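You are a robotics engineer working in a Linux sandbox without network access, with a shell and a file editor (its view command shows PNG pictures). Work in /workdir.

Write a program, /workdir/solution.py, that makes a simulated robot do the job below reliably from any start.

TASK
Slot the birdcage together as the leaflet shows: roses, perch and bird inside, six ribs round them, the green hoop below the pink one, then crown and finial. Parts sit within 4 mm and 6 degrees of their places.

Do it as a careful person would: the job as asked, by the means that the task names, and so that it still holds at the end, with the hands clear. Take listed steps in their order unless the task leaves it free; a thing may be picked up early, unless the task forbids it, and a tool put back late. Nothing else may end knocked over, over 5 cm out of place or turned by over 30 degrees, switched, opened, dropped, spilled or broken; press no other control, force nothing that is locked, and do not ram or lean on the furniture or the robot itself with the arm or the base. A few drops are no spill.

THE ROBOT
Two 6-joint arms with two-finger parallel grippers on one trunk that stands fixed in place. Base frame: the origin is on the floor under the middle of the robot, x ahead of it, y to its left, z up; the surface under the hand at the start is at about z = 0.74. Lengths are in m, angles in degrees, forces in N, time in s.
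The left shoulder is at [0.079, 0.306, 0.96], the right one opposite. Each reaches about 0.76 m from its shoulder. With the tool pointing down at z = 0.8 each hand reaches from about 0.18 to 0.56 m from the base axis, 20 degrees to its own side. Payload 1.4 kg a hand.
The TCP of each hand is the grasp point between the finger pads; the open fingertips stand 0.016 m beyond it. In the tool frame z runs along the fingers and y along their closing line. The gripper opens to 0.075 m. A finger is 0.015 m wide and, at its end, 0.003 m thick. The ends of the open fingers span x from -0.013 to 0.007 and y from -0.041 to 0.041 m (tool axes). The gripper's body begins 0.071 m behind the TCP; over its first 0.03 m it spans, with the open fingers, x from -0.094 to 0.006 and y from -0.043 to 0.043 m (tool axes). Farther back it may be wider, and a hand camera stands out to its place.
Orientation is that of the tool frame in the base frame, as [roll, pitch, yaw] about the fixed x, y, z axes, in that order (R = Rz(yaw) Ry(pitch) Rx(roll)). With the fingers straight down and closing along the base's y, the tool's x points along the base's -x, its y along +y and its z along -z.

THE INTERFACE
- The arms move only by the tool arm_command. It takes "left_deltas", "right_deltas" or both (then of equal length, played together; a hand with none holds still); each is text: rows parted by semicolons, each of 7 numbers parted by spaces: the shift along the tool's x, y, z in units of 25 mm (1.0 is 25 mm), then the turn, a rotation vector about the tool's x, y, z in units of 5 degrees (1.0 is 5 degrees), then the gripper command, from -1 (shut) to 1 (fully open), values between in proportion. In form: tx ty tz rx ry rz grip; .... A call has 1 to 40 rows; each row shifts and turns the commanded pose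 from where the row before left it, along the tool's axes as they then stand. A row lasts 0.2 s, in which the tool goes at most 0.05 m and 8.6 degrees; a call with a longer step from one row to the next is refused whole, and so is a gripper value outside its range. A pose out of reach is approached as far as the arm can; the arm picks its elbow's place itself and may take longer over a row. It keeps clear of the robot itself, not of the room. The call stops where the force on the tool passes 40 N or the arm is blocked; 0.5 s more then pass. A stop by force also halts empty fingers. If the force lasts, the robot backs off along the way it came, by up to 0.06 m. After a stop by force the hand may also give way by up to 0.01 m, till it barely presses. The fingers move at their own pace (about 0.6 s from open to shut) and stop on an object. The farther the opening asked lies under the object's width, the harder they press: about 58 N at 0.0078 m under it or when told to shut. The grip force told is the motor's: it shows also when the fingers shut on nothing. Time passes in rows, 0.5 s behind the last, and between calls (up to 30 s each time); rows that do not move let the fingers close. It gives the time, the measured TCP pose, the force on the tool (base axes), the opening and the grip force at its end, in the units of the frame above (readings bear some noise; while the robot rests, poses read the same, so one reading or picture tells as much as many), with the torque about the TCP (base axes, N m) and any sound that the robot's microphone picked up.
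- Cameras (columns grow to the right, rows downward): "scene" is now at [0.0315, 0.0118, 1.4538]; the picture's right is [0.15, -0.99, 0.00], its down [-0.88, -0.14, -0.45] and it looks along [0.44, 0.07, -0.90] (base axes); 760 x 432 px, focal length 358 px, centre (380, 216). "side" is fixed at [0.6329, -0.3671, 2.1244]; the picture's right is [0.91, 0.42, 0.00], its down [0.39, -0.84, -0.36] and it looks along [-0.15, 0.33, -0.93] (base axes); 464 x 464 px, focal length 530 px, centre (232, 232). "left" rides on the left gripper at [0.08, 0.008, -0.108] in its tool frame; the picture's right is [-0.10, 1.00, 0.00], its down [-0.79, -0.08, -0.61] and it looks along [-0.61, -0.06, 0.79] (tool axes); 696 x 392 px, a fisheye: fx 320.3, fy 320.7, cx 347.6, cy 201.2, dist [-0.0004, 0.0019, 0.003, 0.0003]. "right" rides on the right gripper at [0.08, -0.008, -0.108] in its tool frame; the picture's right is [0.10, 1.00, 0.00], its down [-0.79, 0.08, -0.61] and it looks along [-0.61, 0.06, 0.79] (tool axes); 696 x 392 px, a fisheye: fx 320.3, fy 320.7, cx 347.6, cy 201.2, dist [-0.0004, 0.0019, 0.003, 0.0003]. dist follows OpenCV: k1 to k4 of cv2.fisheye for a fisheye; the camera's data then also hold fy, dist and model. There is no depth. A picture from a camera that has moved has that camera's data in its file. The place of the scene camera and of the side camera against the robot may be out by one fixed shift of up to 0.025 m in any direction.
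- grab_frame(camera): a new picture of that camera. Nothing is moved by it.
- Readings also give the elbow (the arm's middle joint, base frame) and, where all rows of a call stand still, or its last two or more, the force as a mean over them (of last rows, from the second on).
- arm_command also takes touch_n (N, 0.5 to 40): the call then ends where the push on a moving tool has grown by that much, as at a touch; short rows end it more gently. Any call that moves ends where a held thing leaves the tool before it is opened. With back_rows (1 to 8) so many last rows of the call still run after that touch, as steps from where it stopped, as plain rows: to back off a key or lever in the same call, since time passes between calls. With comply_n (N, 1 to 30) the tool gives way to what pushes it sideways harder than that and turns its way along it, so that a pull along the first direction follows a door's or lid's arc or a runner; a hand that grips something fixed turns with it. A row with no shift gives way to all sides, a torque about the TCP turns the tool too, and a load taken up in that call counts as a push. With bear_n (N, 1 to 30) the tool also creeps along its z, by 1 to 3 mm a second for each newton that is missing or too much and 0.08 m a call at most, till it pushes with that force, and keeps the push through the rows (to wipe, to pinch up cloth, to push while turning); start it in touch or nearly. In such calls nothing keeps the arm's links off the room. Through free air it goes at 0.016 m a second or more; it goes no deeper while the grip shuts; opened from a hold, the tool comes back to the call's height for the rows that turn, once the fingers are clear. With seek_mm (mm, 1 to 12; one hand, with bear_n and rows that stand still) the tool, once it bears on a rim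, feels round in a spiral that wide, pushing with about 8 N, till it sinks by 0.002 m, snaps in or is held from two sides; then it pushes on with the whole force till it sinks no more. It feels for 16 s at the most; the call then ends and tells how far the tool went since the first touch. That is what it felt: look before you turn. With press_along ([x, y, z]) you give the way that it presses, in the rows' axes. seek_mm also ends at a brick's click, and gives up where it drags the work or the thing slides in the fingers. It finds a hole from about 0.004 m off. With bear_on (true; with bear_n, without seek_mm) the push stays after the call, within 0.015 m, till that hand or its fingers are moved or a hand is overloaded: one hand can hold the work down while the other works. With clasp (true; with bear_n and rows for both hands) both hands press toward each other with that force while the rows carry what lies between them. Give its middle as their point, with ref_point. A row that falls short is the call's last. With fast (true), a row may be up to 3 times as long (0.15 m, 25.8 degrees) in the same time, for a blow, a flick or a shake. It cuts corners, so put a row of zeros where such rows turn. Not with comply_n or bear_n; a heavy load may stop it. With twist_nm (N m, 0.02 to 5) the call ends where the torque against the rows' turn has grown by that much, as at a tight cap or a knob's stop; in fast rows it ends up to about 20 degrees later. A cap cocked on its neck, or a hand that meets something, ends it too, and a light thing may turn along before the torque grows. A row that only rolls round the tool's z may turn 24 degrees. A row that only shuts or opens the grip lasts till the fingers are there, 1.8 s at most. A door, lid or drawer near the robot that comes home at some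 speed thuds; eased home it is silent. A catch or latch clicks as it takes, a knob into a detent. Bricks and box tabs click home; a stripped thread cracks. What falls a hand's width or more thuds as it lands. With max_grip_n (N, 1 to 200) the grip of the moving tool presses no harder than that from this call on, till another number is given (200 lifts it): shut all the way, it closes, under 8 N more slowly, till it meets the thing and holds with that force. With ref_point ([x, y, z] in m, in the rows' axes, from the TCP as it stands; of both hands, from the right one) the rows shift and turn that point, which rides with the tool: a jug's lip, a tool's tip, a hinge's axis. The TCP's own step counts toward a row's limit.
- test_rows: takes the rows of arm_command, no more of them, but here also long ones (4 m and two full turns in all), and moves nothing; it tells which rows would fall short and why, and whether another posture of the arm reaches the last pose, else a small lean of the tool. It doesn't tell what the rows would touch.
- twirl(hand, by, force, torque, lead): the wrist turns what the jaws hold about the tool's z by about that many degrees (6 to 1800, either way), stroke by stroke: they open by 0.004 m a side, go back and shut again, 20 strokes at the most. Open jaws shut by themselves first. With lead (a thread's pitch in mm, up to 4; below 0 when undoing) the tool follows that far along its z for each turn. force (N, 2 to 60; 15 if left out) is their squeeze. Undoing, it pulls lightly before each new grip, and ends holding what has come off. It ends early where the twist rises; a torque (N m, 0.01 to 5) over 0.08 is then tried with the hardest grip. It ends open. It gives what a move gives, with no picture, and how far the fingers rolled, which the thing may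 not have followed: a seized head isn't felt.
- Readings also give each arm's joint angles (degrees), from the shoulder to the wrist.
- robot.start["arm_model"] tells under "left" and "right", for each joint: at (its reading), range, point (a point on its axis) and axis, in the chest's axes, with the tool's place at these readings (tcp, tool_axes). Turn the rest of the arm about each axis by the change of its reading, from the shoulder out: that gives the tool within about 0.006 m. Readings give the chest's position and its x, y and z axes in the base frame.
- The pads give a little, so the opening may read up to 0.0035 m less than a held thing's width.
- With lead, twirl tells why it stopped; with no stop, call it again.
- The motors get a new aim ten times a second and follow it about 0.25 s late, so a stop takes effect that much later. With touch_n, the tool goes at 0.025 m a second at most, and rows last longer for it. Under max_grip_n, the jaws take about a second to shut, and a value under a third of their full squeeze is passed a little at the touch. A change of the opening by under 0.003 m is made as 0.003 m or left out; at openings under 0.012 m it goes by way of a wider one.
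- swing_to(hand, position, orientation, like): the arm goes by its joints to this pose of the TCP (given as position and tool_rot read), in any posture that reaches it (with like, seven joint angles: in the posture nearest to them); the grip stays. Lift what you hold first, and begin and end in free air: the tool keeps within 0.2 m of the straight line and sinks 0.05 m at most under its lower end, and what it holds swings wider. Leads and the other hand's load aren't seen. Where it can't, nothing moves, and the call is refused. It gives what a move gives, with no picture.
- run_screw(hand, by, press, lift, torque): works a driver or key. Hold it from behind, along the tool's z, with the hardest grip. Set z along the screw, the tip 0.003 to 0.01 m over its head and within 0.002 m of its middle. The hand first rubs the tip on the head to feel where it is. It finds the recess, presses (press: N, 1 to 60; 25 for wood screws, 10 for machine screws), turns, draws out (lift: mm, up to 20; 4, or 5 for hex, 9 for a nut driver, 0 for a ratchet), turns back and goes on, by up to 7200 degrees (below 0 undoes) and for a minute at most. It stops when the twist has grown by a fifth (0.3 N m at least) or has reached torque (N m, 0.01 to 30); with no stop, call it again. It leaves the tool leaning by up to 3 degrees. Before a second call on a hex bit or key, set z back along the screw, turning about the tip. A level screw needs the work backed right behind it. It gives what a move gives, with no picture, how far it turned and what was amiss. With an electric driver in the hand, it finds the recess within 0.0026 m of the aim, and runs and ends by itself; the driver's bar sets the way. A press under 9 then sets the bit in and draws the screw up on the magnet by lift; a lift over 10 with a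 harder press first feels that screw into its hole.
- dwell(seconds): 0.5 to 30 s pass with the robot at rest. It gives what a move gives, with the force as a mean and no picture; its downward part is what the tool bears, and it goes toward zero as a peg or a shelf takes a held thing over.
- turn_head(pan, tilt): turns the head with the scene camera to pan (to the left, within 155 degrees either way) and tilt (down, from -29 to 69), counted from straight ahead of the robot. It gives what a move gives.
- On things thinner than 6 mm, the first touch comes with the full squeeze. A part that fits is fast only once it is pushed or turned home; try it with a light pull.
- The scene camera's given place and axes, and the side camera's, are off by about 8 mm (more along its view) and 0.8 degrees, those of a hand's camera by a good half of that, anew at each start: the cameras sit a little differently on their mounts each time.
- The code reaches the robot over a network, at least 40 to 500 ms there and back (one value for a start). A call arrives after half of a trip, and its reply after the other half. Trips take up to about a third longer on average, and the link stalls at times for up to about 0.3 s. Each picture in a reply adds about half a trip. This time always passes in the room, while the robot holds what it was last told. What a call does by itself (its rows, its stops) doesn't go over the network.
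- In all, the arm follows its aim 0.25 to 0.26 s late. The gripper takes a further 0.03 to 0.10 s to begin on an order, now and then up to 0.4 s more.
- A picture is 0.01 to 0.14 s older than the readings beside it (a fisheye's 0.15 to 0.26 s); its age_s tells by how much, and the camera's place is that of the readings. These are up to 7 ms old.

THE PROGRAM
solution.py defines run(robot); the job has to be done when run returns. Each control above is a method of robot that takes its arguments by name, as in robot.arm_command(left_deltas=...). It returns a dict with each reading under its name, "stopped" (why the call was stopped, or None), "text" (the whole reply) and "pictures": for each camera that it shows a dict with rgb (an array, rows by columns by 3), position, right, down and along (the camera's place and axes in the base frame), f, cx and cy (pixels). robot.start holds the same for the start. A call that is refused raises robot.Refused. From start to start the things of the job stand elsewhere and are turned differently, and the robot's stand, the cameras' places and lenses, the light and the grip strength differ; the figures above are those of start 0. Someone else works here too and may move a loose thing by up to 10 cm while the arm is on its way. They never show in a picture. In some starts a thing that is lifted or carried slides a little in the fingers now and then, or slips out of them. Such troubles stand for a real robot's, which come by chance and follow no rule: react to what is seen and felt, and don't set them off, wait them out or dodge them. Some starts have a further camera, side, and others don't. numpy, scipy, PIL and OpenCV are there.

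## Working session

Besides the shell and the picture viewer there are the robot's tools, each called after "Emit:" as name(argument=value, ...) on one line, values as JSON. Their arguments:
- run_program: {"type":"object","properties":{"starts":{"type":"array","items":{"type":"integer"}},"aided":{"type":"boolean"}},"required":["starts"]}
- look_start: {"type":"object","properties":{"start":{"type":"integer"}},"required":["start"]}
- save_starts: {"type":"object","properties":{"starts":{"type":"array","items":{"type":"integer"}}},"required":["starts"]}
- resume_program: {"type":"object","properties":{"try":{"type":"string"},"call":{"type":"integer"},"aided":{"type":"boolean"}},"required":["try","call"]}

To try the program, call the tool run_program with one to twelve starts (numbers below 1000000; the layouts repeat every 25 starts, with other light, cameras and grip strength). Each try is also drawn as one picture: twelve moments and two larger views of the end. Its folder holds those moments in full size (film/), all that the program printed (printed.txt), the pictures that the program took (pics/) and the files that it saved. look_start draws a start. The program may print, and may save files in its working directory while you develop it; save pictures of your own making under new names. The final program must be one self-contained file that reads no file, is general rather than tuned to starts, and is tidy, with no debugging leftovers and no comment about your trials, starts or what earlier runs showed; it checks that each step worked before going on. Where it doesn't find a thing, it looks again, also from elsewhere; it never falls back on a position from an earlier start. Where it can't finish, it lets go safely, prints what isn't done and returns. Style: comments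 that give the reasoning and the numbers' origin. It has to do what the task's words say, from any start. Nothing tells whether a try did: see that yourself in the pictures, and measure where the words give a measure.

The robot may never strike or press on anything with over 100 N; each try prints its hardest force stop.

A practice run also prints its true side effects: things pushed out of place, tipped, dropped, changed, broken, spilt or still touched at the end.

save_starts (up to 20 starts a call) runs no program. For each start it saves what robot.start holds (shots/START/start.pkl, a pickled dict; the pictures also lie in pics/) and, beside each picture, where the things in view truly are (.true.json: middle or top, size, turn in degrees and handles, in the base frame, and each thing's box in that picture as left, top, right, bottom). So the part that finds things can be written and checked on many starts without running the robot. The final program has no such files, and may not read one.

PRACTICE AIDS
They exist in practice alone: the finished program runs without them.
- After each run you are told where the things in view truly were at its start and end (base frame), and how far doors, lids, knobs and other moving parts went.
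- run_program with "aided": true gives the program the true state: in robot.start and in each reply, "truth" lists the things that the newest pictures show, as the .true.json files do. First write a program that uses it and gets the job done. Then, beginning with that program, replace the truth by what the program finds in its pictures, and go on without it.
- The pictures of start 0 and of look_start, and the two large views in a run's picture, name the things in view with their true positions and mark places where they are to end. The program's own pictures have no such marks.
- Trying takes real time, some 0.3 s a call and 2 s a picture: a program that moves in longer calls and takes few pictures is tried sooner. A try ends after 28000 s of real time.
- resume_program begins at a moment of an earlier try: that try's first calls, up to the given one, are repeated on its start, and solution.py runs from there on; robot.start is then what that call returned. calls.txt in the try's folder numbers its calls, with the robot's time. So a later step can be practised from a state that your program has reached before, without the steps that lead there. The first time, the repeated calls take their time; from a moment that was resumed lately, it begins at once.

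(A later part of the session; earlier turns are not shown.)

```bash
cd /workdir; cat src/l_job.py
```

```text
# ----------------------------------------------------------------------------------------------
# The job
# ----------------------------------------------------------------------------------------------

TOUCH = 10              # N; the force that the motors tell wanders by about 4
PRESENT = 0.45          # the support of an outline that is there is 0.5 to 0.9, of one that isn't under 0.3


class Part:
    """T is where it is (None if that isn't known); place is the number of the place that it fills, if any."""

    def __init__(self, kind):
        self.kind, self.solid, self.T, self.place, self.views = kind, SOLIDS[kind], None, None, []
        self.amiss = False      # it was put in, has been shut in, and no longer looks right


class Hold:
    """A part in a hand. P is its pose in the tool, rest the turn in which it lay."""

    def __init__(self, hand, part, P, grasp, width):
        self.hand, self.part, self.P, self.width = hand, part, P, width
        self.grasp_width, self.rest = grasp.width, part.T[:3, :3]
        self.worth, self.plain = 1.0, True      # how well its outline fitted last time, and whether it could be made out
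        self.troubles = 0

    def stance(self):
        return Stance(0.0, self.hand, Grasp(inverse(self.P), max(self.grasp_width, round(self.width)), 0.0), None, None, None)


# Base frame. Parked, a hand is high and to its own side; from the lookouts the cameras cover the table between them.
PARKED = {hand: pose(tool_turn(0, 10), [290, side * 380, 1010]) for hand, side in zip(HANDS, (1, -1))}
LOOKOUTS = [(260, 180, 0, -12), (260, 400, 0, -12), (330, 60, -60, 0), (420, 330, -70, 10), (400, 250, 60, 0), (260, 20, 0, -8)]


PATIENCE = 3000         # s; three times what the job takes when all goes well


class Job:
    def __init__(self, robot):
        self.rig, self.hold = Rig(robot), None
        self.parts = [Part(kind) for kind, _ in PLACES]
        self.failed = []        # tool poses from which something didn't work
        self.last_pick = None   # the tool pose from which a part was last picked up
        self.audit_due = False

    # -- What stands where ---------------------------------------------------------------------

    def things(self, *but):
        if self.hold:
            self.hold.part.T = self.rig.tool(self.hold.hand) @ self.hold.P
        return self.rig.fixtures() + [(p.solid, p.T) for p in self.parts if p.T is not None and p not in but]

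    def wobbly(self):
        """The parts that stand on the tips of their pegs. A touch topples them, and then they may roll off the table."""
        return [p for p in self.parts if p.kind in PEG_DEPTH and p.T is not None and p.T[2, 2] > 0.99 and p.T[2, 3] < 10]

    def room(self, *but, other_arm=None):
        halos = [(p.solid, shifted(p.T, 3 * heading(a))) for p in self.wobbly() if p not in but for a in range(0, 360, 90)]
        return Room(self.rig.board, self.things(*but) + halos, other_arm)

    def cage(self):
        return [(FLOOR, self.rig.floor)] + [(part.solid, part.T) for part in self.placed()]

    def look(self, camera):
        return self.rig.look(camera, self.things(), self.cage())

    def filling(self, number):
        """The part that fills a place, or None."""
        return next((part for part in self.parts if number is not None and part.place == number), None)

    def target(self, number):
        """A place, set by the part that bears it where that one has play in its own seat."""
        kind, T = PLACES[number]
        bearer = self.filling(BEARER.get(kind))
        place = self.rig.floor @ T
        return pose(place[:3, :3], carry(bearer.T, (T - PLACES[bearer.place][1])[:3, 3])) if bearer else place

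    def seated(self, number, T):
        kind, place = PLACES[number][0], self.target(number)
        apart, turned = difference(kind, place, T)
        if kind not in PEGGED:
            return apart < 3.5 and turned < 5
        # A peg that is all the way down is in its hole, which holds it upright; only the bird can still face amiss.
        askew = abs(step_between(place, T)[5]) if kind == "bird" else 0
        return abs(T[2, 3] - place[2, 3]) < 2.8 and apart < 6 and turned < 12 and askew < 4.5

    def vacant(self, kind, T):
        return all(part.T is None or difference(kind, part.T, T)[0] > 15 for part in self.parts if part.kind == kind)

    def placed(self):
        return sorted((part for part in self.parts if part.place is not None), key=lambda part: part.place)

    def in_cage(self, part):
        return np.hypot(*(part.T - self.rig.floor)[:2, 3]) < SLOT_RADIUS + 10 and part.T[2, 2] > 0.9

    def move_cage(self, move):
        self.rig.floor = move @ self.rig.floor
        for part in self.placed():
            part.T = move @ part.T

    def fit_cage(self, views, *tries):
        """Each try gives the mm and degrees by which the cage may be off, and the support that will do. Returns whether one does."""
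        rig, things = self.rig, self.things()
        outlines = [(view, marks_outline(FLOOR_MARKS, rig.floor, view, things)) for view in views]
        # The parts have play in their seats, so it takes a good sight of the floor itself to tell a small move.
        least = 1.2 if sum(len(marks[0]) for _, marks in outlines) > 120 else 4.0
        outlines += [(view, landmark_outline(solid, T, view, things)) for view in views for solid, T in self.cage()]
        for mm, degrees, enough in tries:
            spread = spread_at(spread_of([mm, mm, 0.01], [0.01, 0.01, degrees]), -rig.floor[:3, 3])
            fit = fit_move(outlines, np.eye(4), spread, 5, 500)
            if fit.support > enough and fit.count > 100:
                move = nudged(np.eye(4), step_between(np.eye(4), fit.T) * [1, 1, 0, 0, 0, 1])
                slots = carry(rig.floor, heading(SLOT_ANGLES) * SLOT_RADIUS)
                if np.linalg.norm(carry(move, slots) - slots, axis=1).max() > least:
                    self.move_cage(move)
                return True
        return False

    def follow_cage(self, views):
        """The floor lies loose, and a few newtons slide it. Moves it, with all that is in, to where close views show it."""
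        views = [view for view in views if view.located and np.linalg.norm((view.T - self.rig.floor)[:3, 3]) < 450]
        if views and not self.fit_cage(views, (2.5, 1.5, LOCATED), (12, 6, PRESENT)):
            jump = pose(p=floor_shift(views, self.rig.floor))
            if np.linalg.norm(jump[:3, 3]) > 20:
                self.move_cage(jump)
                if not self.fit_cage(views, (6, 10, LOCATED)):
                    self.move_cage(inverse(jump))

    # -- Getting about -------------------------------------------------------------------------

    def go(self, hand, goal, opening=None, roundabout=True):
        """Takes a hand to goal if there is a way past everything as it stands. Returns whether there is."""
        rig, carried = self.rig, [self.hold.part] if self.hold and self.hold.hand == hand else []
        room = self.room(*carried, other_arm=rig.balls(OTHER[hand]))
        load = (self.hold.part.solid, self.hold.P) if carried else None
        if room.clearance(hand, goal[None], opening or rig.opening(hand), load)[0] < -2:
            return False
        if opening and room.clearance(hand, goal[None], rig.opening(hand))[0] < 3 and opening < rig.opening(hand) - 3:
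            rig.set_jaws(hand, opening)
        way = find_way(room, hand, rig.tool(hand), goal, rig.opening(hand), load, roundabout)
        if way is None:
            return False
        # The arm cuts corners by up to half a row's length, so it slows down where there is little room.
        gaps = minimum_filter1d(room.clearance(hand, way, rig.opening(hand), load), 3)
        stopped = rig.follow(hand, way, pace=np.clip(1.8 * gaps, 14, 40), opening=opening)
        if stopped:
            raise Trouble("the %s hand was stopped on its way: %s" % (hand, stopped))
        return True

    def park(self, hand):
        """Returns whether the hand is out of the way."""
        goal = inverse(self.rig.board) @ PARKED[hand]
        return np.abs(step_between(self.rig.tool(hand), goal)).max() < 15 or self.go(hand, goal)

    def travel(self, hand, goal, opening=None):
        """Like go, but rather than be gone round, the other hand makes way if it is empty."""
        if not self.go(hand, goal, opening, roundabout=False):
            if not self.hold or self.hold.hand == hand:
                self.park(OTHER[hand])
            if not self.go(hand, goal, opening):
                raise Trouble("there is no clear way for the %s hand" % hand)

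    def make_room(self, hand, poses):
        """Parks the other hand if it stands near any of these poses of this one."""
        gaps = gaps_to_arm(*arm_balls(hand, self.rig.board, np.array(poses), WIDEST), self.rig.balls(OTHER[hand]))
        if gaps.min() < 25 and not self.park(OTHER[hand]):
            raise Trouble("the %s hand can't get out of the way" % OTHER[hand])

    def watch(self, hand, points, but=(), holder_poses=()):
        """Brings an empty hand to where it sees these points. Returns whether it got there."""
        rig, other = self.rig, OTHER[hand]
        poses = np.array([rig.tool(other), *holder_poses])
        centres, radii = arm_balls(other, rig.board, poses, rig.opening(other) + SPARE)
        room = self.room(other_arm=(centres.reshape(-1, 3), np.tile(radii, len(poses))))
        screens = self.things(*but) + [(gripper_solid(round(rig.opening(other))), poses[min(1, len(poses) - 1)]),
                                       (BEAM, inverse(rig.board))]
        across = points.mean(0) - carry(poses[1], MOUNT[other][:3, 3]) if len(holder_poses) else None
        balls = centres[0, radii > 20], radii[radii > 20]
        goals = vantages(room, hand, rig.tool(hand), points, screens, balls, across, self.failed)[:3]
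        for goal, roundabout in [*((goal, False) for goal in goals), *((goal, True) for goal in goals)]:
            with self.remembering(goal):
                if np.abs(step_between(rig.tool(hand), goal)).max() < 12 or self.go(hand, goal, None, roundabout):
                    return True
        return False

    def close_views(self, parts):
        """Pictures of these parts from both hands, as far as each can get a sight of them."""
        points = np.vstack([carry(part.T, part.solid.skin(5.0)) for part in parts])
        return [self.look(hand) for hand in HANDS if self.watch(hand, points[::len(points) // 300 + 1], parts)]

    # -- Finding -------------------------------------------------------------------------------

    def lost(self, kind=None):
        return [p for p in self.parts if p.T is None and kind in (None, p.kind)]

    def loose(self, kind):
        return [p for p in self.parts if p.kind == kind and p.place is None and p.T is not None]

    def spot(self, views):
        """Looks for all lost parts in these views: first where they are laid out or belong, then anywhere."""
        views = [view for view in views if view.located]
        self.follow_cage(views)
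        open_places = [(kind, self.target(number)) for number, (kind, _) in enumerate(PLACES) if not self.filling(number)]
        due = [(kind, T) for kind, T in open_places if kind == open_places[0][0]]
        for kind, T in [*(("rib", T) for T in IN_RACK), *ON_RAILS.items(), *due]:
            if self.lost(kind) and self.vacant(kind, T):
                fit = fit_solid(SOLIDS[kind], T, spread_of([1, 1, 0.3], [0.7, 0.7, 1]), views, self.things(), tries=300)
                if fit.count > 40 and fit.support > PRESENT:
                    self.lost(kind)[0].T = fit.T
        # Big parts come first, so that they aren't taken for small ones of their colour.
        for kind in ("green hoop", "pink hoop", "crown", "bird", "rose", "perch", "rib", "finial"):
            lost = self.lost(kind)
            for part, sighting in zip(lost, sightings(views, kind, self.things(), len(lost)) if lost else ()):
                part.views = sorted(views, key=lambda view: np.linalg.norm((view.T - sighting.T)[:3, 3]))
                part.T = at_rest(kind, sighting.T, part.views[0].T[:3, 3])

    def search(self, kind=None, earlier=()):
        """Looks from one place after another till all parts, or one of this kind, are found. Returns whether they are."""
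        def lookouts():
            for hand in 2 * HANDS:      # one may stand in the other's way at first
                self.park(hand)
            yield [self.look(camera) for camera in (*HANDS, "scene")] + list(earlier)
            for x, y, towards, tilt in LOOKOUTS:
                views = []
                for hand, side in zip(HANDS, (1, -1)):
                    with contextlib.suppress(Trouble):
                        goal = pose(tool_turn(side * towards, tilt), [x, side * y, 965])
                        self.travel(hand, inverse(self.rig.board) @ goal, WIDEST)
                        views.append(self.look(hand))
                yield views

        missing = len(self.lost(kind))
        for views in lookouts():
            self.spot(views)
            if len(self.lost(kind)) < (missing if kind else 1):
                return True
        return False

    def sight(self, part, views):
        """Finds the part anew in close pictures, near where it was thought to be. Returns whether it is there."""
        kind, solid, known = part.kind, part.solid, self.things(part)
        middle, large = carry(part.T, solid.middle), solid.radius > 50
        earlier = [] if large else seen_by(part.views, middle)[:1]        # a second view tells the depth
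        found = fit_solid(solid, part.T, about_middle(solid, part.T, [2, 2, 0.7], 2), views + earlier, known)
        if found.support < (PRESENT if large else 0.8):
            showing = seen_by(views, middle)
            tries = [sight_at(showing + more, kind, showing[0].pixels(middle), known, [part.T])
                     for more in ([earlier, []] if earlier else [[]]) if showing]
            found = next((s for s in tries if s.score > max(CONVINCING - 0.05, tries[-1].score - 0.06)), None)
        if found is None or not views:
            part.T = None
            self.spot(views)
            return False
        part.T, part.views = at_rest(kind, found.T, views[0].T[:3, 3]), views
        return True

    # -- Holding -------------------------------------------------------------------------------

    def check_grip(self):
        if self.rig.opening(self.hold.hand) < self.hold.width / 2:
            raise Trouble("the %s has left the fingers" % self.hold.part.kind)

    def underside(self):
        return carry(self.rig.tool(self.hold.hand) @ self.hold.P, self.hold.part.solid.all_corners)[:, 2].min()

    def measure(self, *watchers):
        """Finds the held part's pose in the hand, from the hand's own camera and any watchers'. Returns the views."""
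        rig, hold, part = self.rig, self.hold, self.hold.part
        self.check_grip()
        own, *others = taken = [self.look(hand) for hand in (hold.hand, *watchers)]
< truncated lines 271-525 >
...d, place, self.target(number))[1] < 5:
            self.verify(part, number, views)
        else:
            part.T = self.refit(part, views, 2, 2).T        # a stopover, from which it is taken again next

    def has_room(self, tools):
        hand = self.hold.hand
        return (joints_for(hand, self.rig.board @ tools)[1].min() > 0
                and self.room(self.hold.part).clearance(hand, tools, self.hold.width + 4).min() > -1)

    def refit(self, part, views, mm, degrees):
        views, known = [view for view in views if view.located], self.things(part)
        fit = fit_solid(part.solid, part.T, spread_of(mm, degrees), views, known)
        if "hoop" in part.kind and fit.support < 0.85:
            # Its ring fits however it is turned; only with the tabs in the right place do these find their edges too.
            turned = [fit_solid(part.solid, fit.T @ pose(turn(Z * yaw)), spread_of(0.5, [0.5, 0.5, 5]), views, known, rounds=3, tries=100)
                      for yaw in range(12, 180, 12)]
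            best = max(turned, key=lambda f: f.support * f.count)
            if best.support * best.count > 1.05 * fit.support * fit.count:
                return best
        return fit

    def verify(self, part, number, views):
        fit = self.refit(part, views, 2, 2)
        if fit.support < 0.3:
            part.T = None
            raise Trouble("the %s is not to be seen in its place" % part.kind)
        part.T = fit.T
        if not self.seated(number, part.T):
            raise Trouble("the %s sits %.0f mm and %.0f degrees off its place"
                          % (part.kind, *difference(part.kind, self.target(number), part.T)))
        part.place = number
        self.audit_due |= number in (4, len(PLACES) - 1)      # before the ribs shut the inside in, and at the end

    def audit(self):
        """Looks over all that is in. What has been knocked out counts as loose again, unless it can't be got at."""
        placed, self.audit_due = self.placed(), False
        if placed:
            views = self.close_views(placed)
            self.follow_cage(views)
            for part in placed:
                fit = self.refit(part, views, 1.5, [2, 2, 8 if part.kind == "bird" else 2])
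                if fit.count > 60:
                    part.amiss = fit.support < 0.3 or not self.seated(part.place, fit.T)
                    part.T = fit.T if fit.support > PRESENT else part.T
                    if part.amiss and not self.filling(SHUT_IN_BY.get(part.kind)):
                        print("The %s is out of its place again." % part.kind)
                        part.T, part.place, part.amiss = part.T if fit.support > 0.3 else None, None, False

    # -- Deciding what to do next --------------------------------------------------------------

    def grudge(self, stance):
        return 2 * sum(near_any(np.array(self.failed).reshape(-1, 4, 4), stance.tool, 20, 20))

    def picks(self, part):
        """The stances for picking a part up. Those that failed before, and those blinded by the beam, come later."""
        room, middle, beam = self.room(part), carry(part.T, part.solid.middle), [(BEAM, inverse(self.rig.board))]

        def cost(stance):
            blind = not in_sight(carry(stand_off(stance), MOUNT[stance.hand][:3, 3]), middle[None], beam, ((), ()))[0]
            return stance.cost + 2 * blind + self.grudge(stance)

        # Where room is short, a narrow margin has to do, or a hold 2 mm higher up, or one that is a little askew.
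        tries = ((0, 0.7, GRASPS.get), (0, 0.3, GRASPS.get), (2, 0.3, GRASPS.get), (0, 0.3, askew), (2, 0.3, askew), (2, 0.0, askew))
        found = next(filter(None, (either_hand(room, part.kind, shifted(part.T, Z * up), PICK_LIFT, grasps(part.kind), margin)
                                   for up, margin, grasps in tries)), [])
        return sorted((s._replace(cost=cost(s)) for s in found), key=lambda s: s.cost)

    def placings(self, number, room, grasps, margins=(1.0, 0.4), stopovers=()):
        """The stances for filling a place, or else one of the stopovers, best first."""
        kind, place = PLACES[number][0], self.target(number)
        poses, extras = map(np.array, zip(*[(place @ twin, 0.0) for twin in twins(kind)], *stopovers))
        found = next(filter(None, (either_hand(room, kind, place, FREE[kind], grasps, margin, inverse(place) @ poses)
                                   for margin in margins)), [])
        which = [np.abs(poses - s.tool @ inverse(s.grasp.G)).sum((1, 2)).argmin() for s in found]
        eyes = moved(np.reshape([s.tool @ MOUNT[s.hand] for s in found], (-1, 4, 4)), Z * ENTRY[kind])
        extras = extras[which] + blindness(eyes, poses[which, :3, 3])
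        # A firm hold counts most here, and a camera below the fingers sees a peg best.
        return sorted((s._replace(cost=s.cost + 0.4 * s.grasp.cost ** 2 + max(s.tool[2, 0] + 0.6, 0) + self.grudge(s) + extra)
                       for s, extra in zip(found, extras)), key=lambda s: s.cost)

    def stopovers(self, number, room, placings):
        """Where a part may be put in first and then be taken better: poses, each with the cost of the rest of the way.

        The bird may stand facing elsewhere. A rib may stand in another slot: no wrist can turn it from the rack to a far one."""
        kind = PLACES[number][0]
        if kind == "bird":
            return [(self.target(number) @ pose(turn(Z * yaw)), 4.5 + abs(yaw) / 90) for yaw in range(-165, 181, 15) if yaw]
        slots = [self.target(n) for n in range(number + 1, len(PLACES)) if kind == PLACES[n][0] == "rib"]
        slots = [T for T in slots if self.vacant(kind, T)]
        grasps = list({id(s.grasp): s.grasp for s in placings}.values())[:24]
        return [(T, onward[0]) for T in slots
                for onward in [direct_pick(either_hand(room, kind, T, FREE[kind], grasps), placings)] if onward]

    def in_the_way(self, part):
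        """A wobbly part that this one would touch as it is lifted, or None."""
        swept = cKDTree(np.vstack([carry(part.T, part.solid.skin()) + Z * up for up in range(0, PICK_LIFT, 5)]))
        return next((other for other in self.wobbly() if part not in self.wobbly()
                     and swept.query(carry(other.T, other.solid.skin()))[0].min() < 5), None)

    def plan_pick(self, number):
        """Which loose part to take for a place, and from which stance."""
        kind = PLACES[number][0]
        loose = sorted(self.loose(kind), key=lambda p: np.hypot(*p.T[:2, 3]))
        for other in filter(None, map(self.in_the_way, loose)):
            for stance in self.picks(other)[:1]:
                return other, stance
        room = self.room(*filter(self.in_cage, loose))
        placings = self.placings(number, room, GRASPS[kind])
        # A rib that isn't in the rack may be in the way, so it comes first. In the rack only the two end ones are free.
        free = [p for p in loose if not in_box(p.T[:3, 3], RACK)] or loose[::max(len(loose) - 1, 1)]
        choice = [(part, picks) for part in free for picks in [self.picks(part)] if picks]
        if not choice:
            self.sight(free[0], self.close_views(free[:1]))         # it may lie otherwise than it seemed to
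            raise Trouble("neither hand can get at the %s" % kind)
        plans = [(99, choice[-1][1][0], choice[-1][0])]

        def consider(part, way, extra):
            plans.extend([(way[0] + extra, way[1], part)] if way else [])
            plans.sort(key=lambda plan: plan[0])

        for part, picks in choice:
            consider(part, direct_pick(picks, placings), 0)
        stopovers = self.stopovers(number, room, placings) if plans[0][0] > 7 else []
        for part, picks in choice if stopovers else ():
            grasps = [s.grasp for s in best_of_each(picks).values()][:60]
            consider(part, direct_pick(picks, self.placings(number, room, grasps, stopovers=stopovers)), 1)
        if plans[0][0] > 9:
            (part, picks), room = choice[-1], self.room(choice[-1][0])
            if kind in ROUND:
                consider(part, find_relay(room, kind, picks, placings, [part.T[:3, :3]]), 2)
            if kind not in ("rose", "finial"):      # these are too small for two hands
                consider(part, find_meeting(room, kind, picks, placings, self.failed), 2)
        _, stance, part = plans[0]
        return part, stance

    @contextlib.contextmanager
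    def remembering(self, tool):
        """Trouble in here counts against this pose of the tool in later plans."""
        try:
            yield
        except Trouble:
            self.failed.append(tool)
            raise

    def fetch(self, number):
        for part in self.loose(PLACES[number][0]):
            if self.seated(number, part.T):
                # It has dropped into its place by itself.
                return self.verify(part, number, self.close_views([part]))
        part, stance = self.plan_pick(number)
        self.last_pick = stance.tool
        with self.remembering(stance.tool):
            self.pick(part, stance)

    def pass_on(self, number):
        """Takes the held part one step on: into its place if this hold serves there, else towards a hold that does."""
        hold, kind = self.hold, self.hold.part.kind
        if hold.troubles:
            self.follow_cage(self.measure())
        if hold.troubles >= 4:
            return self.put_down()
        room, held, relay, meeting = self.room(hold.part), hold.stance(), None, None
        due = kind == PLACES[number][0]                                 # if not, it was only in the way, and is set aside
        number = number if due else first_place(kind)

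        def ways_in(stopovers=()):
            return [s for s in self.placings(number, room, [held.grasp], [0.4], stopovers) if due and s.hand == hold.hand]

        ready = ways_in()
        if not ready or ready[0].cost > 6.5:
            placings = self.placings(number, room, GRASPS[kind])
            ready = ways_in(self.stopovers(number, room, placings))
        if not ready or ready[0].cost > (9 if kind == "rib" else 6.5):
            relay = find_relay(room, kind, [held], placings, [hold.rest], 0.4) if kind in ROUND else None
            meeting = None if relay else find_meeting(room, kind, [held], placings, self.failed)
            if not (ready or relay or meeting):
                meeting = find_meeting(room, kind, [held], go_betweens(kind, held, placings), self.failed)
        if relay and not (ready and ready[0].cost < relay.cost):
            self.failed.append(self.last_pick)
            self.set_down(relay.stance)
        elif meeting and not (ready and ready[0].cost < meeting.cost):
            with self.remembering(meeting.giver_tool):
                self.hand_over(meeting)
        elif ready:
            with self.remembering(ready[0].tool):
                self.insert(number, ready[0])
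        else:
            self.put_down()

    def put_down(self):
        hold, kind, room = self.hold, self.hold.part.kind, self.room(self.hold.part)
        self.failed.append(self.last_pick)
        # A rib is hard to get up off the mat, so it goes back into the rack if it can.
        slots = [T for T in IN_RACK if kind == "rib" and hold.troubles < 7 and self.vacant(kind, T)]
        returns = [s for T in slots for s in stances(room, hold.hand, kind, T, FREE[kind], [hold.stance().grasp], 0.4)]
        if returns:
            stance = min(returns, key=lambda s: s.cost + self.grudge(s))
            with self.remembering(stance.tool):
                return self.insert(first_place(kind), stance)
        stance = find_put_down(room, hold.hand, kind, hold.P, min(hold.width + SPARE, WIDEST))
        if stance is None:
            raise Trouble("there is nowhere to put the %s down" % kind)
        self.set_down(stance)

    def regain(self):
        """After trouble: finds out whether the part is still in the hand."""
        self.audit_due = True
        if self.hold:
            self.hold.troubles += 1
            try:
                self.check_grip()
            except Trouble:
                hand, part, T, self.hold = self.hold.hand, self.hold.part, self.rig.tool(self.hold.hand) @ self.hold.P, None
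                self.rig.set_jaws(hand, 20)
                # It may have come to stand right under the fingers, so the hand leaves as if it had.
                points = carry(T, part.solid.skin(5.0))
                part.T = shifted(T, -Z * max((points[:, 2] - support_under(points)).min(), 0))
                with contextlib.suppress(Trouble):
                    self.park(hand)
                part.T = None

    def assemble(self):
        """Works at the first empty place, one step at a time, till all are filled or one can't be."""
        steps, vain_searches = collections.Counter(), collections.Counter()
        while self.rig.reply["clock"] < PATIENCE and not any(map(self.rig.is_stuck, HANDS)):
            number = next((n for n in range(len(PLACES)) if not self.filling(n)), None)
            kind = None if number is None else PLACES[number][0]
            steps[number] += 1
            try:
                if steps[number] > 30:
                    return
                elif self.hold:
                    self.pass_on(number)
                elif kind and self.lost(kind) and vain_searches[kind] < (1 if self.loose(kind) else 3):
                    vain_searches[kind] += not self.search(kind)
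                elif self.audit_due:
                    self.audit()
                elif self.loose(kind):
                    self.fetch(number)
                else:
                    return
            except (Trouble, self.rig.robot.Refused, np.linalg.LinAlgError) as trouble:
                print("Trying again, as", trouble)
                self.regain()

    def finish(self):
        """Leaves both hands empty and clear of the work."""
        with contextlib.suppress(Trouble):
            if self.hold:
                self.put_down()
        if self.hold:
            # There is no planned spot for it, so it is lowered till it touches and left there.
            hand = self.hold.hand
            with contextlib.suppress(Trouble):
                self.rig.shift(hand, -Z * self.hold.part.T[2, 3], pace=5, touch_n=TOUCH / 2, pressing=True)
                self.let_go(Stance(0, hand, None, None, min(self.hold.width + SPARE, WIDEST), -self.rig.tool(hand)[:3, 2]))
        for hand in 2 * HANDS:
            with contextlib.suppress(Trouble):
                self.park(hand)


def run(robot):
    job = Job(robot)
    with contextlib.suppress(Trouble):
        job.search(earlier=job.rig.first_views)
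    job.assemble()
    job.finish()
    missing = [kind for number, (kind, _) in enumerate(PLACES) if not job.filling(number) or job.filling(number).amiss]
    print("Not in place: " + ", ".join(missing) if missing else "The birdcage is together.")
```

```bash
cd /workdir; sed -n 268,528p src/l_job.py
```

```text
        rig, hold, part = self.rig, self.hold, self.hold.part
        self.check_grip()
        own, *others = taken = [self.look(hand) for hand in (hold.hand, *watchers)]
        others, screens = [view for view in others if view.located], taken[-1].screens
        if others and not own.located:
            # The hand's own camera has no mat in view, so the part, as the watcher sees it, tells where the hand is.
            spread = rig.doubt(hold.hand, part.T[:3, 3]) + spread_of(1.5, 1)
            seen = fit_solid(part.solid, part.T, spread, others, self.things(part))
            if seen.support > PRESENT:
                noise = spread_at(seen.covariance, seen.T[:3, :3] @ inverse(hold.P)[:3, 3]) + spread_of(1, 0.7)
                rig.correct(hold.hand, own, seen.T @ inverse(hold.P), noise)
                screens = own.screens
            else:
                others = []
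        for view in taken:
            view.screens = screens
        self.fit_held(own.tool, [own, *others])
        return taken

    def fit_held(self, tool, views):
        """Between flat pads a part can slide along them and pivot about their closing line, but hardly do more."""
        hold, part, known = self.hold, self.hold.part, self.things(self.hold.part)
        # The finial's egg fits however it is pivoted, so its peg makes only a small difference, which takes two views to trust.
        keen = part.kind == "finial" and len(views) > 1
        if part.kind == "rib":
            # Its sides lie flat on the pads; fit after fit from one place would heap up a slant that isn't there.
            closing = max([*hold.P[:3, :2].T, *-hold.P[:3, :2].T], key=Y.dot)
            hold.P = nudged(hold.P, np.r_[0, 0, 0, turn_of(swing(closing, Y)) / 2], Z * 7)

        def fit(pivot, mm, degrees, depth=1.0):
            T, pads = tool @ nudged(hold.P, np.r_[0, 0, 0, 0, pivot, 0], Z * 7), carry(tool, Z * 7)
            sight = unit(pads - views[0].T[:3, 3])
            squash = block_diag(np.eye(3) - (1 - depth) * np.outer(sight, sight), np.eye(3))
            spread = squash @ spread_of(mm, degrees, tool[:3, :3]) @ squash
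            # Without a swell, a shape that is 0.2 mm too thin would be taken to be 3 mm nearer.
            return fit_solid(HELD_FINIAL if keen else part.solid, T, spread_at(spread, T[:3, 3] - pads), views, known, swell=0.6)

        def worth(f):
            return (f.support + f.weakest) / 2      # a view along the pads can't see a pivot, and mustn't outvote one that does

        def merit(f):
            return worth(f) - (0.3 if keen else 1) * (0.07 + 0.004 * min(difference(part.kind, f.T, tool @ hold.P)[1], 25))

        loose = 0.5 if part.solid.radius > 50 else 1.0
        # One camera alone tells the distance so badly that a small part would creep along its sight from fit to fit.
        best = fit(0, [1.2, 0.7, 1.2], np.array([2, 3, 2]) * loose, 0.2 if len(views) == 1 else 1.0)
        if worth(best) < (0.7 if keen else np.clip(hold.worth - 0.08, 0.55, 0.7)):
            pivots = (0, -20, 20, -40, 40) if keen else (0, -20 * loose, 20 * loose)
            wider = [fit(pivot, [4, 1, 4], np.array([5, 9, 5]) * loose) for pivot in pivots]
            if max(f.support for f in [best, *wider]) < PRESENT:
                wider += [fit(pivot, [5, 1, 5], [6, 9, 6]) for pivot in (-90, -65, -40, -20, 20, 40, 65, 90)]
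            best = max(wider, key=merit) if max(map(merit, wider)) > worth(best) else best
        if best.support > 0.3 and best.count > 30:
            hold.P, hold.worth = inverse(tool) @ best.T, worth(best)
        part.T, hold.plain = tool @ hold.P, best.support > 0.3 or best.count < 60

    def check_sight(self):
        if not self.hold.plain:
            raise Trouble("it can't be made out how the %s lies in the fingers" % self.hold.part.kind)

    def close_on(self, part, stance):
        """From the stand-off, goes in along the fingers and shuts them. Returns the new hold."""
        rig, hand, tool = self.rig, stance.hand, stance.tool
        rig.settle(hand, stand_off(stance), 2.0)
        if rig.move(hand, tool, pace=5, touch_n=TOUCH) and np.linalg.norm(step_between(rig.tool(hand), tool)[:3]) > 3:
            rig.shift(hand, 25 * stance.away)
            raise Trouble("the %s hand met something on its way in to the %s" % (hand, part.kind))
        rig.settle(hand, tool, 1.5, tries=2)
        if part.kind == "rib" and abs(part.T[2, 1]) > 0.85 and stance.grasp.width > RIB_THICKNESS and not self.hold:
            # A rib that lies flat is 4 mm high, and the arm errs by as much. So the fingertips feel for what it lies on,
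            # aiming 9 mm under its middle, and then all but stop pressing.
            up = part.T[:3, 1] * np.sign(part.T[2, 1])
            depth = ((part.T[:3, 3] - carry(rig.tool(hand), FINGERTIP)) @ up).max()
            rig.shift(hand, -Z * max(9 - depth, 0), pace=3, pressing=True)
            rig.withdraw(hand, -2 * Z)
        # Jaws that shut fast or hard on a small round thing can shoot it across the room; under 8 N they shut slowly.
        for force in [200] if part.solid.radius > 50 else [7, 25 if part.kind == "bird" else 200]:
            rig.set_jaws(hand, 0, force)
            width = rig.opening(hand)
            if not 0.65 * stance.grasp.width - 0.9 < width < stance.grasp.width + 6:        # the pads give a little
                rig.set_jaws(hand, stance.opening)
                rig.shift(hand, STAND_OFF * stance.away)
                raise Trouble("the fingers shut to %.0f mm on the %s" % (width, part.kind))
        # Shutting draws the part and the hand together along the closing line.
        P = inverse(rig.tool(hand)) @ part.T
        off = (P @ inverse(inverse(tool) @ part.T))[1, 3]
        return Hold(hand, part, shifted(P, -Y * off), stance.grasp, width)

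    def pick(self, part, stance):
        """Returns without the part if it turns out to lie otherwise than was planned for."""
        rig, hand, planned = self.rig, stance.hand, part.T
        self.make_room(hand, [stance.tool, stand_off(stance)])
        self.travel(hand, stand_off(stance), stance.opening)
        views, skin = [self.look(hand)], carry(planned, part.solid.skin(5.0))
        if unhidden(views[0], skin, views[0].screens).mean() < (0.15 if part.solid.radius > 50 else 0.6):
            views[:0] = [self.look(OTHER[hand])] if self.watch(OTHER[hand], skin, [part], [rig.tool(hand), stance.tool]) else []
        if not self.sight(part, views):
            raise Trouble("the %s is no longer where it was" % part.kind)
        apart, turned = difference(part.kind, planned, part.T)
        if apart > 7 or turned > 12:
            return
        # The hand follows the part's shift and its turn about the vertical; a fitted lean is too unsure to follow.
        twin = min(twins(part.kind), key=lambda t: np.linalg.norm(step_between(planned, part.T @ t)[3:]))
        part.T, pads = part.T @ twin, carry(stance.tool, Z * 7)
        step = np.r_[carry(part.T @ inverse(planned), pads) - pads, 0, 0, step_between(planned, part.T)[5]]
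        tool = nudged(stance.tool, step, pads)
        tools = moved([tool] * 4, np.outer(range(4), Z))
        gaps = self.room(part).clearance(hand, tools, stance.opening)
        if gaps.max() < 0.5:
            raise Trouble("the fingers have no room at the %s" % part.kind)
        tool = tools[np.argmax(gaps > min(2.0, gaps.max() - 0.3))]
        self.hold, part.place, part.views = self.close_on(part, stance._replace(tool=tool)), None, []
        if rig.shift(hand, Z * max(PICK_LIFT, FREE[part.kind] if self.in_cage(part) else 0), pace=8):
            raise Trouble("the %s could not be lifted" % part.kind)
        self.measure()

    def let_go(self, stance):
        hand, self.hold.part.T = self.hold.hand, self.rig.tool(self.hold.hand) @ self.hold.P
        self.rig.set_jaws(hand, stance.opening)
        self.hold = None
        if self.rig.shift(hand, STAND_OFF * stance.away, pace=10):
            raise Trouble("the %s hand was stopped as it backed off" % hand)

    def hand_over(self, meeting):
        rig, hold, taker = self.rig, self.hold, meeting.taker
        part, grasp_pose = hold.part, inverse(meeting.giver_tool @ hold.P) @ taker.tool
        self.make_room(hold.hand, [meeting.giver_tool])
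        self.travel(hold.hand, meeting.giver_tool)
        self.travel(taker.hand, stand_off(taker), taker.opening)
        planned = hold.P
        view = self.measure(taker.hand)[1]
        self.check_sight()
        if np.linalg.norm(carry(hold.P @ grasp_pose, Z * 7) - carry(planned @ grasp_pose, Z * 7)) > 6:
            return
        # What counts is where the part is as the taker sees it, whatever is amiss with either arm's place.
        fit = fit_solid(part.solid, part.T, about_middle(part.solid, part.T, 2.5, 1), [view], self.things(part))
        part.T = fit.T if fit.support > PRESENT else part.T
        new_hold = self.close_on(part, taker._replace(tool=part.T @ grasp_pose))
        new_hold.rest = hold.rest
        rig.set_jaws(hold.hand, min(hold.width + SPARE, WIDEST))
        self.hold = new_hold
        if rig.shift(hold.hand, -STAND_OFF * rig.tool(hold.hand)[:3, 2], pace=10):
            raise Trouble("the %s hand was stopped as it backed off" % hold.hand)
        self.measure(hold.hand)
        self.park(hold.hand)

    def set_down(self, stance):
        hand, part = stance.hand, self.hold.part
        self.make_room(hand, [stance.tool, stand_off(stance)])
        self.travel(hand, shifted(stance.tool, Z * 15))
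        self.measure()
        self.rig.shift(hand, -Z * (self.underside() + 0.5), pace=3, touch_n=TOUCH, pressing=True)
        if self.underside() > 10:
            raise Trouble("the %s doesn't come down onto the mat" % part.kind)
        self.let_go(stance)
        self.sight(part, [self.look(hand)])

    # -- Putting in ----------------------------------------------------------------------------

    def push(self, height):
        """Lowers the held part from this height over its place, step by step; if it sticks, lifts it back.

        The arm strays by a millimetre as it sets off, and a peg sticks on a rim from that far off. So the hand goes
        6 mm in, which is 3 N on a peg that has stuck, and stirs. Whenever it stays too high it stirs once more, wider
        and further back, since a stuck peg skates the way that the fingers point."""
        rig, hand, kind = self.rig, self.hold.hand, self.hold.part.kind
        top, back = rig.reading(hand)[2, 3], -2 * rig.tool(hand)[:3, 2] * [1, 1, 0]
        circle, first = heading(np.arange(0, 361, 45)), height - ENTRY[kind] + 6

        def sunk():
            return top - rig.reading(hand)[2, 3]

        # A hoop that catches on a rib tilts in the fingers unfelt, so it is looked at before it goes far.
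        last = height + 2.5 if kind in PEGGED else min(height + 2.5, first + 7)
        depths = np.linspace(first, last, int((last - first) / 8) + 2)
        for step, depth in zip(np.diff(depths, prepend=0), depths):
            stir = [*(2.5 * circle - Z * step), -Z * step] if depth == first else []
            rig.shift(hand, -Z * step, *stir, pace=2.5, pressing=True)
            if sunk() < min(depth, height) - 3:
                rig.shift(hand, *(back + (4.5 if depth == first else 2.5) * circle), 0 * Z, pace=2.5, pressing=True)
                if sunk() < min(depth, height) - 3.5:
                    return rig.withdraw(hand, Z * sunk())

    def insert(self, number, stance):
        """Lowers the held part into its place, measuring before and after each push, and lets go once it is home."""
        rig, hold, hand = self.rig, self.hold, stance.hand
        part, kind, place = hold.part, hold.part.kind, stance.tool @ inverse(stance.grasp.G)
        entry, bearer, twin = ENTRY[kind], self.filling(BEARER.get(kind)), inverse(self.target(number)) @ place
        tip = -Z * entry * (kind in PEGGED)
        poses = [shifted(stance.tool, Z * (entry + 2)), stance.tool, stand_off(stance), shifted(stance.tool, Z * FREE[kind])]
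        self.make_room(hand, poses)
        self.travel(hand, poses[-1])
        near_tip = part.solid.skin(5.0)[part.solid.skin(5.0)[:, 2] < 12]
        watched = self.watch(OTHER[hand], carry(shifted(place, Z * (entry + 2)), near_tip), [part], poses)
        watchers = [OTHER[hand]] * watched

        def tool_for(height, aside=np.zeros(3)):
            R = (place @ inverse(hold.P))[:3, :3]
            if kind in ROUND:
                R = swing((rig.tool(hand) @ hold.P)[:3, 2], Z) @ rig.tool(hand)[:3, :3]
            return pose(R, place[:3, 3] + Z * height + aside - R @ hold.P[:3, 3])

        def give_up(why):
            self.failed += [rig.tool(watcher) for watcher in watchers]      # it may be in the way, or see badly from there
            if rig.blocked:
                with contextlib.suppress(Trouble):
                    self.park(OTHER[hand])
            rig.withdraw(hand, Z * (max(FREE[kind] - height, 0) + 2 * rig.force(hand)))     # the arm gives 2 mm a newton
            raise Trouble("the %s %s" % (kind, why))

        pushes = corrections = presses = centrings = 0
        rig.blocked = False
        for _ in range(20):
            views = self.measure(*watchers)
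            self.follow_cage(views)
            if bearer:
                fit = self.refit(bearer, views, [1, 1, 0.3], 1)
                bearer.T = fit.T if fit.support > PRESENT else bearer.T
            place = self.target(number) @ twin
            height, off = part.T[2, 3] - place[2, 3], (carry(part.T, tip) - place[:3, 3]) * [1, 1, 0]
            lean, aside = difference(kind, place, part.T)[1], heading(140.0 * pushes) * 1.2 * (pushes >= 2)
            is_in = height < entry - 3 and np.linalg.norm(off) < (6 if height < 2.5 else 4)
            if not hold.plain:
                give_up("can't be made out in the fingers")
            elif is_in and height < 1.3 + 1.2 * min(presses, 2):
                # The ribs have play in their slots, so what rests on them is drawn to the middle before it is let go.
                drift = (part.T - rig.floor)[:3, 3] * [1, 1, 0]
                if kind in ("rose", "perch", "bird", "rib") or centrings == 2 or np.linalg.norm(drift) < 1.4:
                    break
                centrings += 1
                rig.shift(hand, -1.2 * drift, pace=2, pressing=True)
            elif rig.blocked:
                give_up("is out of reach as it is held")
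            elif pushes + presses >= 6 or lean > 15:
                give_up("doesn't go into its place")
            elif rig.force(hand) > 2 * TOUCH or corrections >= 2 and height > entry + 6:
                give_up("meets something over its place")
            elif is_in:
                presses += 1
                rig.move(hand, tool_for(-2.5), pace=3, touch_n=2 * TOUCH, pressing=True)
            elif height < entry + 0.5:
                # It may be in touch, and would drag the cage along if it went sideways now.
                rig.withdraw(hand, Z * (entry + 3 - height))
            elif not self.has_room(np.array([tool_for(0), tool_for(entry + 2.5)])):
                give_up("has turned too far in the fingers")
            elif height < entry + 5.5 and lean < 4 and np.linalg.norm(off - aside) < 1.0 + 0.3 * corrections:
                pushes, corrections = pushes + 1, 0
                self.push(height)
            else:
                corrections += 1
                goal = tool_for(entry + 2.5, aside)
                if rig.move(hand, goal, pace=5 if height < entry + 20 else 10, touch_n=1.5 * TOUCH) is None:
                    rig.settle(hand, goal, 0.6, carry(hold.P, tip), 2)
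        else:
            give_up("doesn't come to stand over its place")
        self.let_go(stance)
        views = [self.look(camera) for camera in (hand, *watchers)]
        if difference(kind, place, self.target(number))[1] < 5:
            self.verify(part, number, views)
        else:
            part.T = self.refit(part, views, 2, 2).T        # a stopover, from which it is taken again next
```

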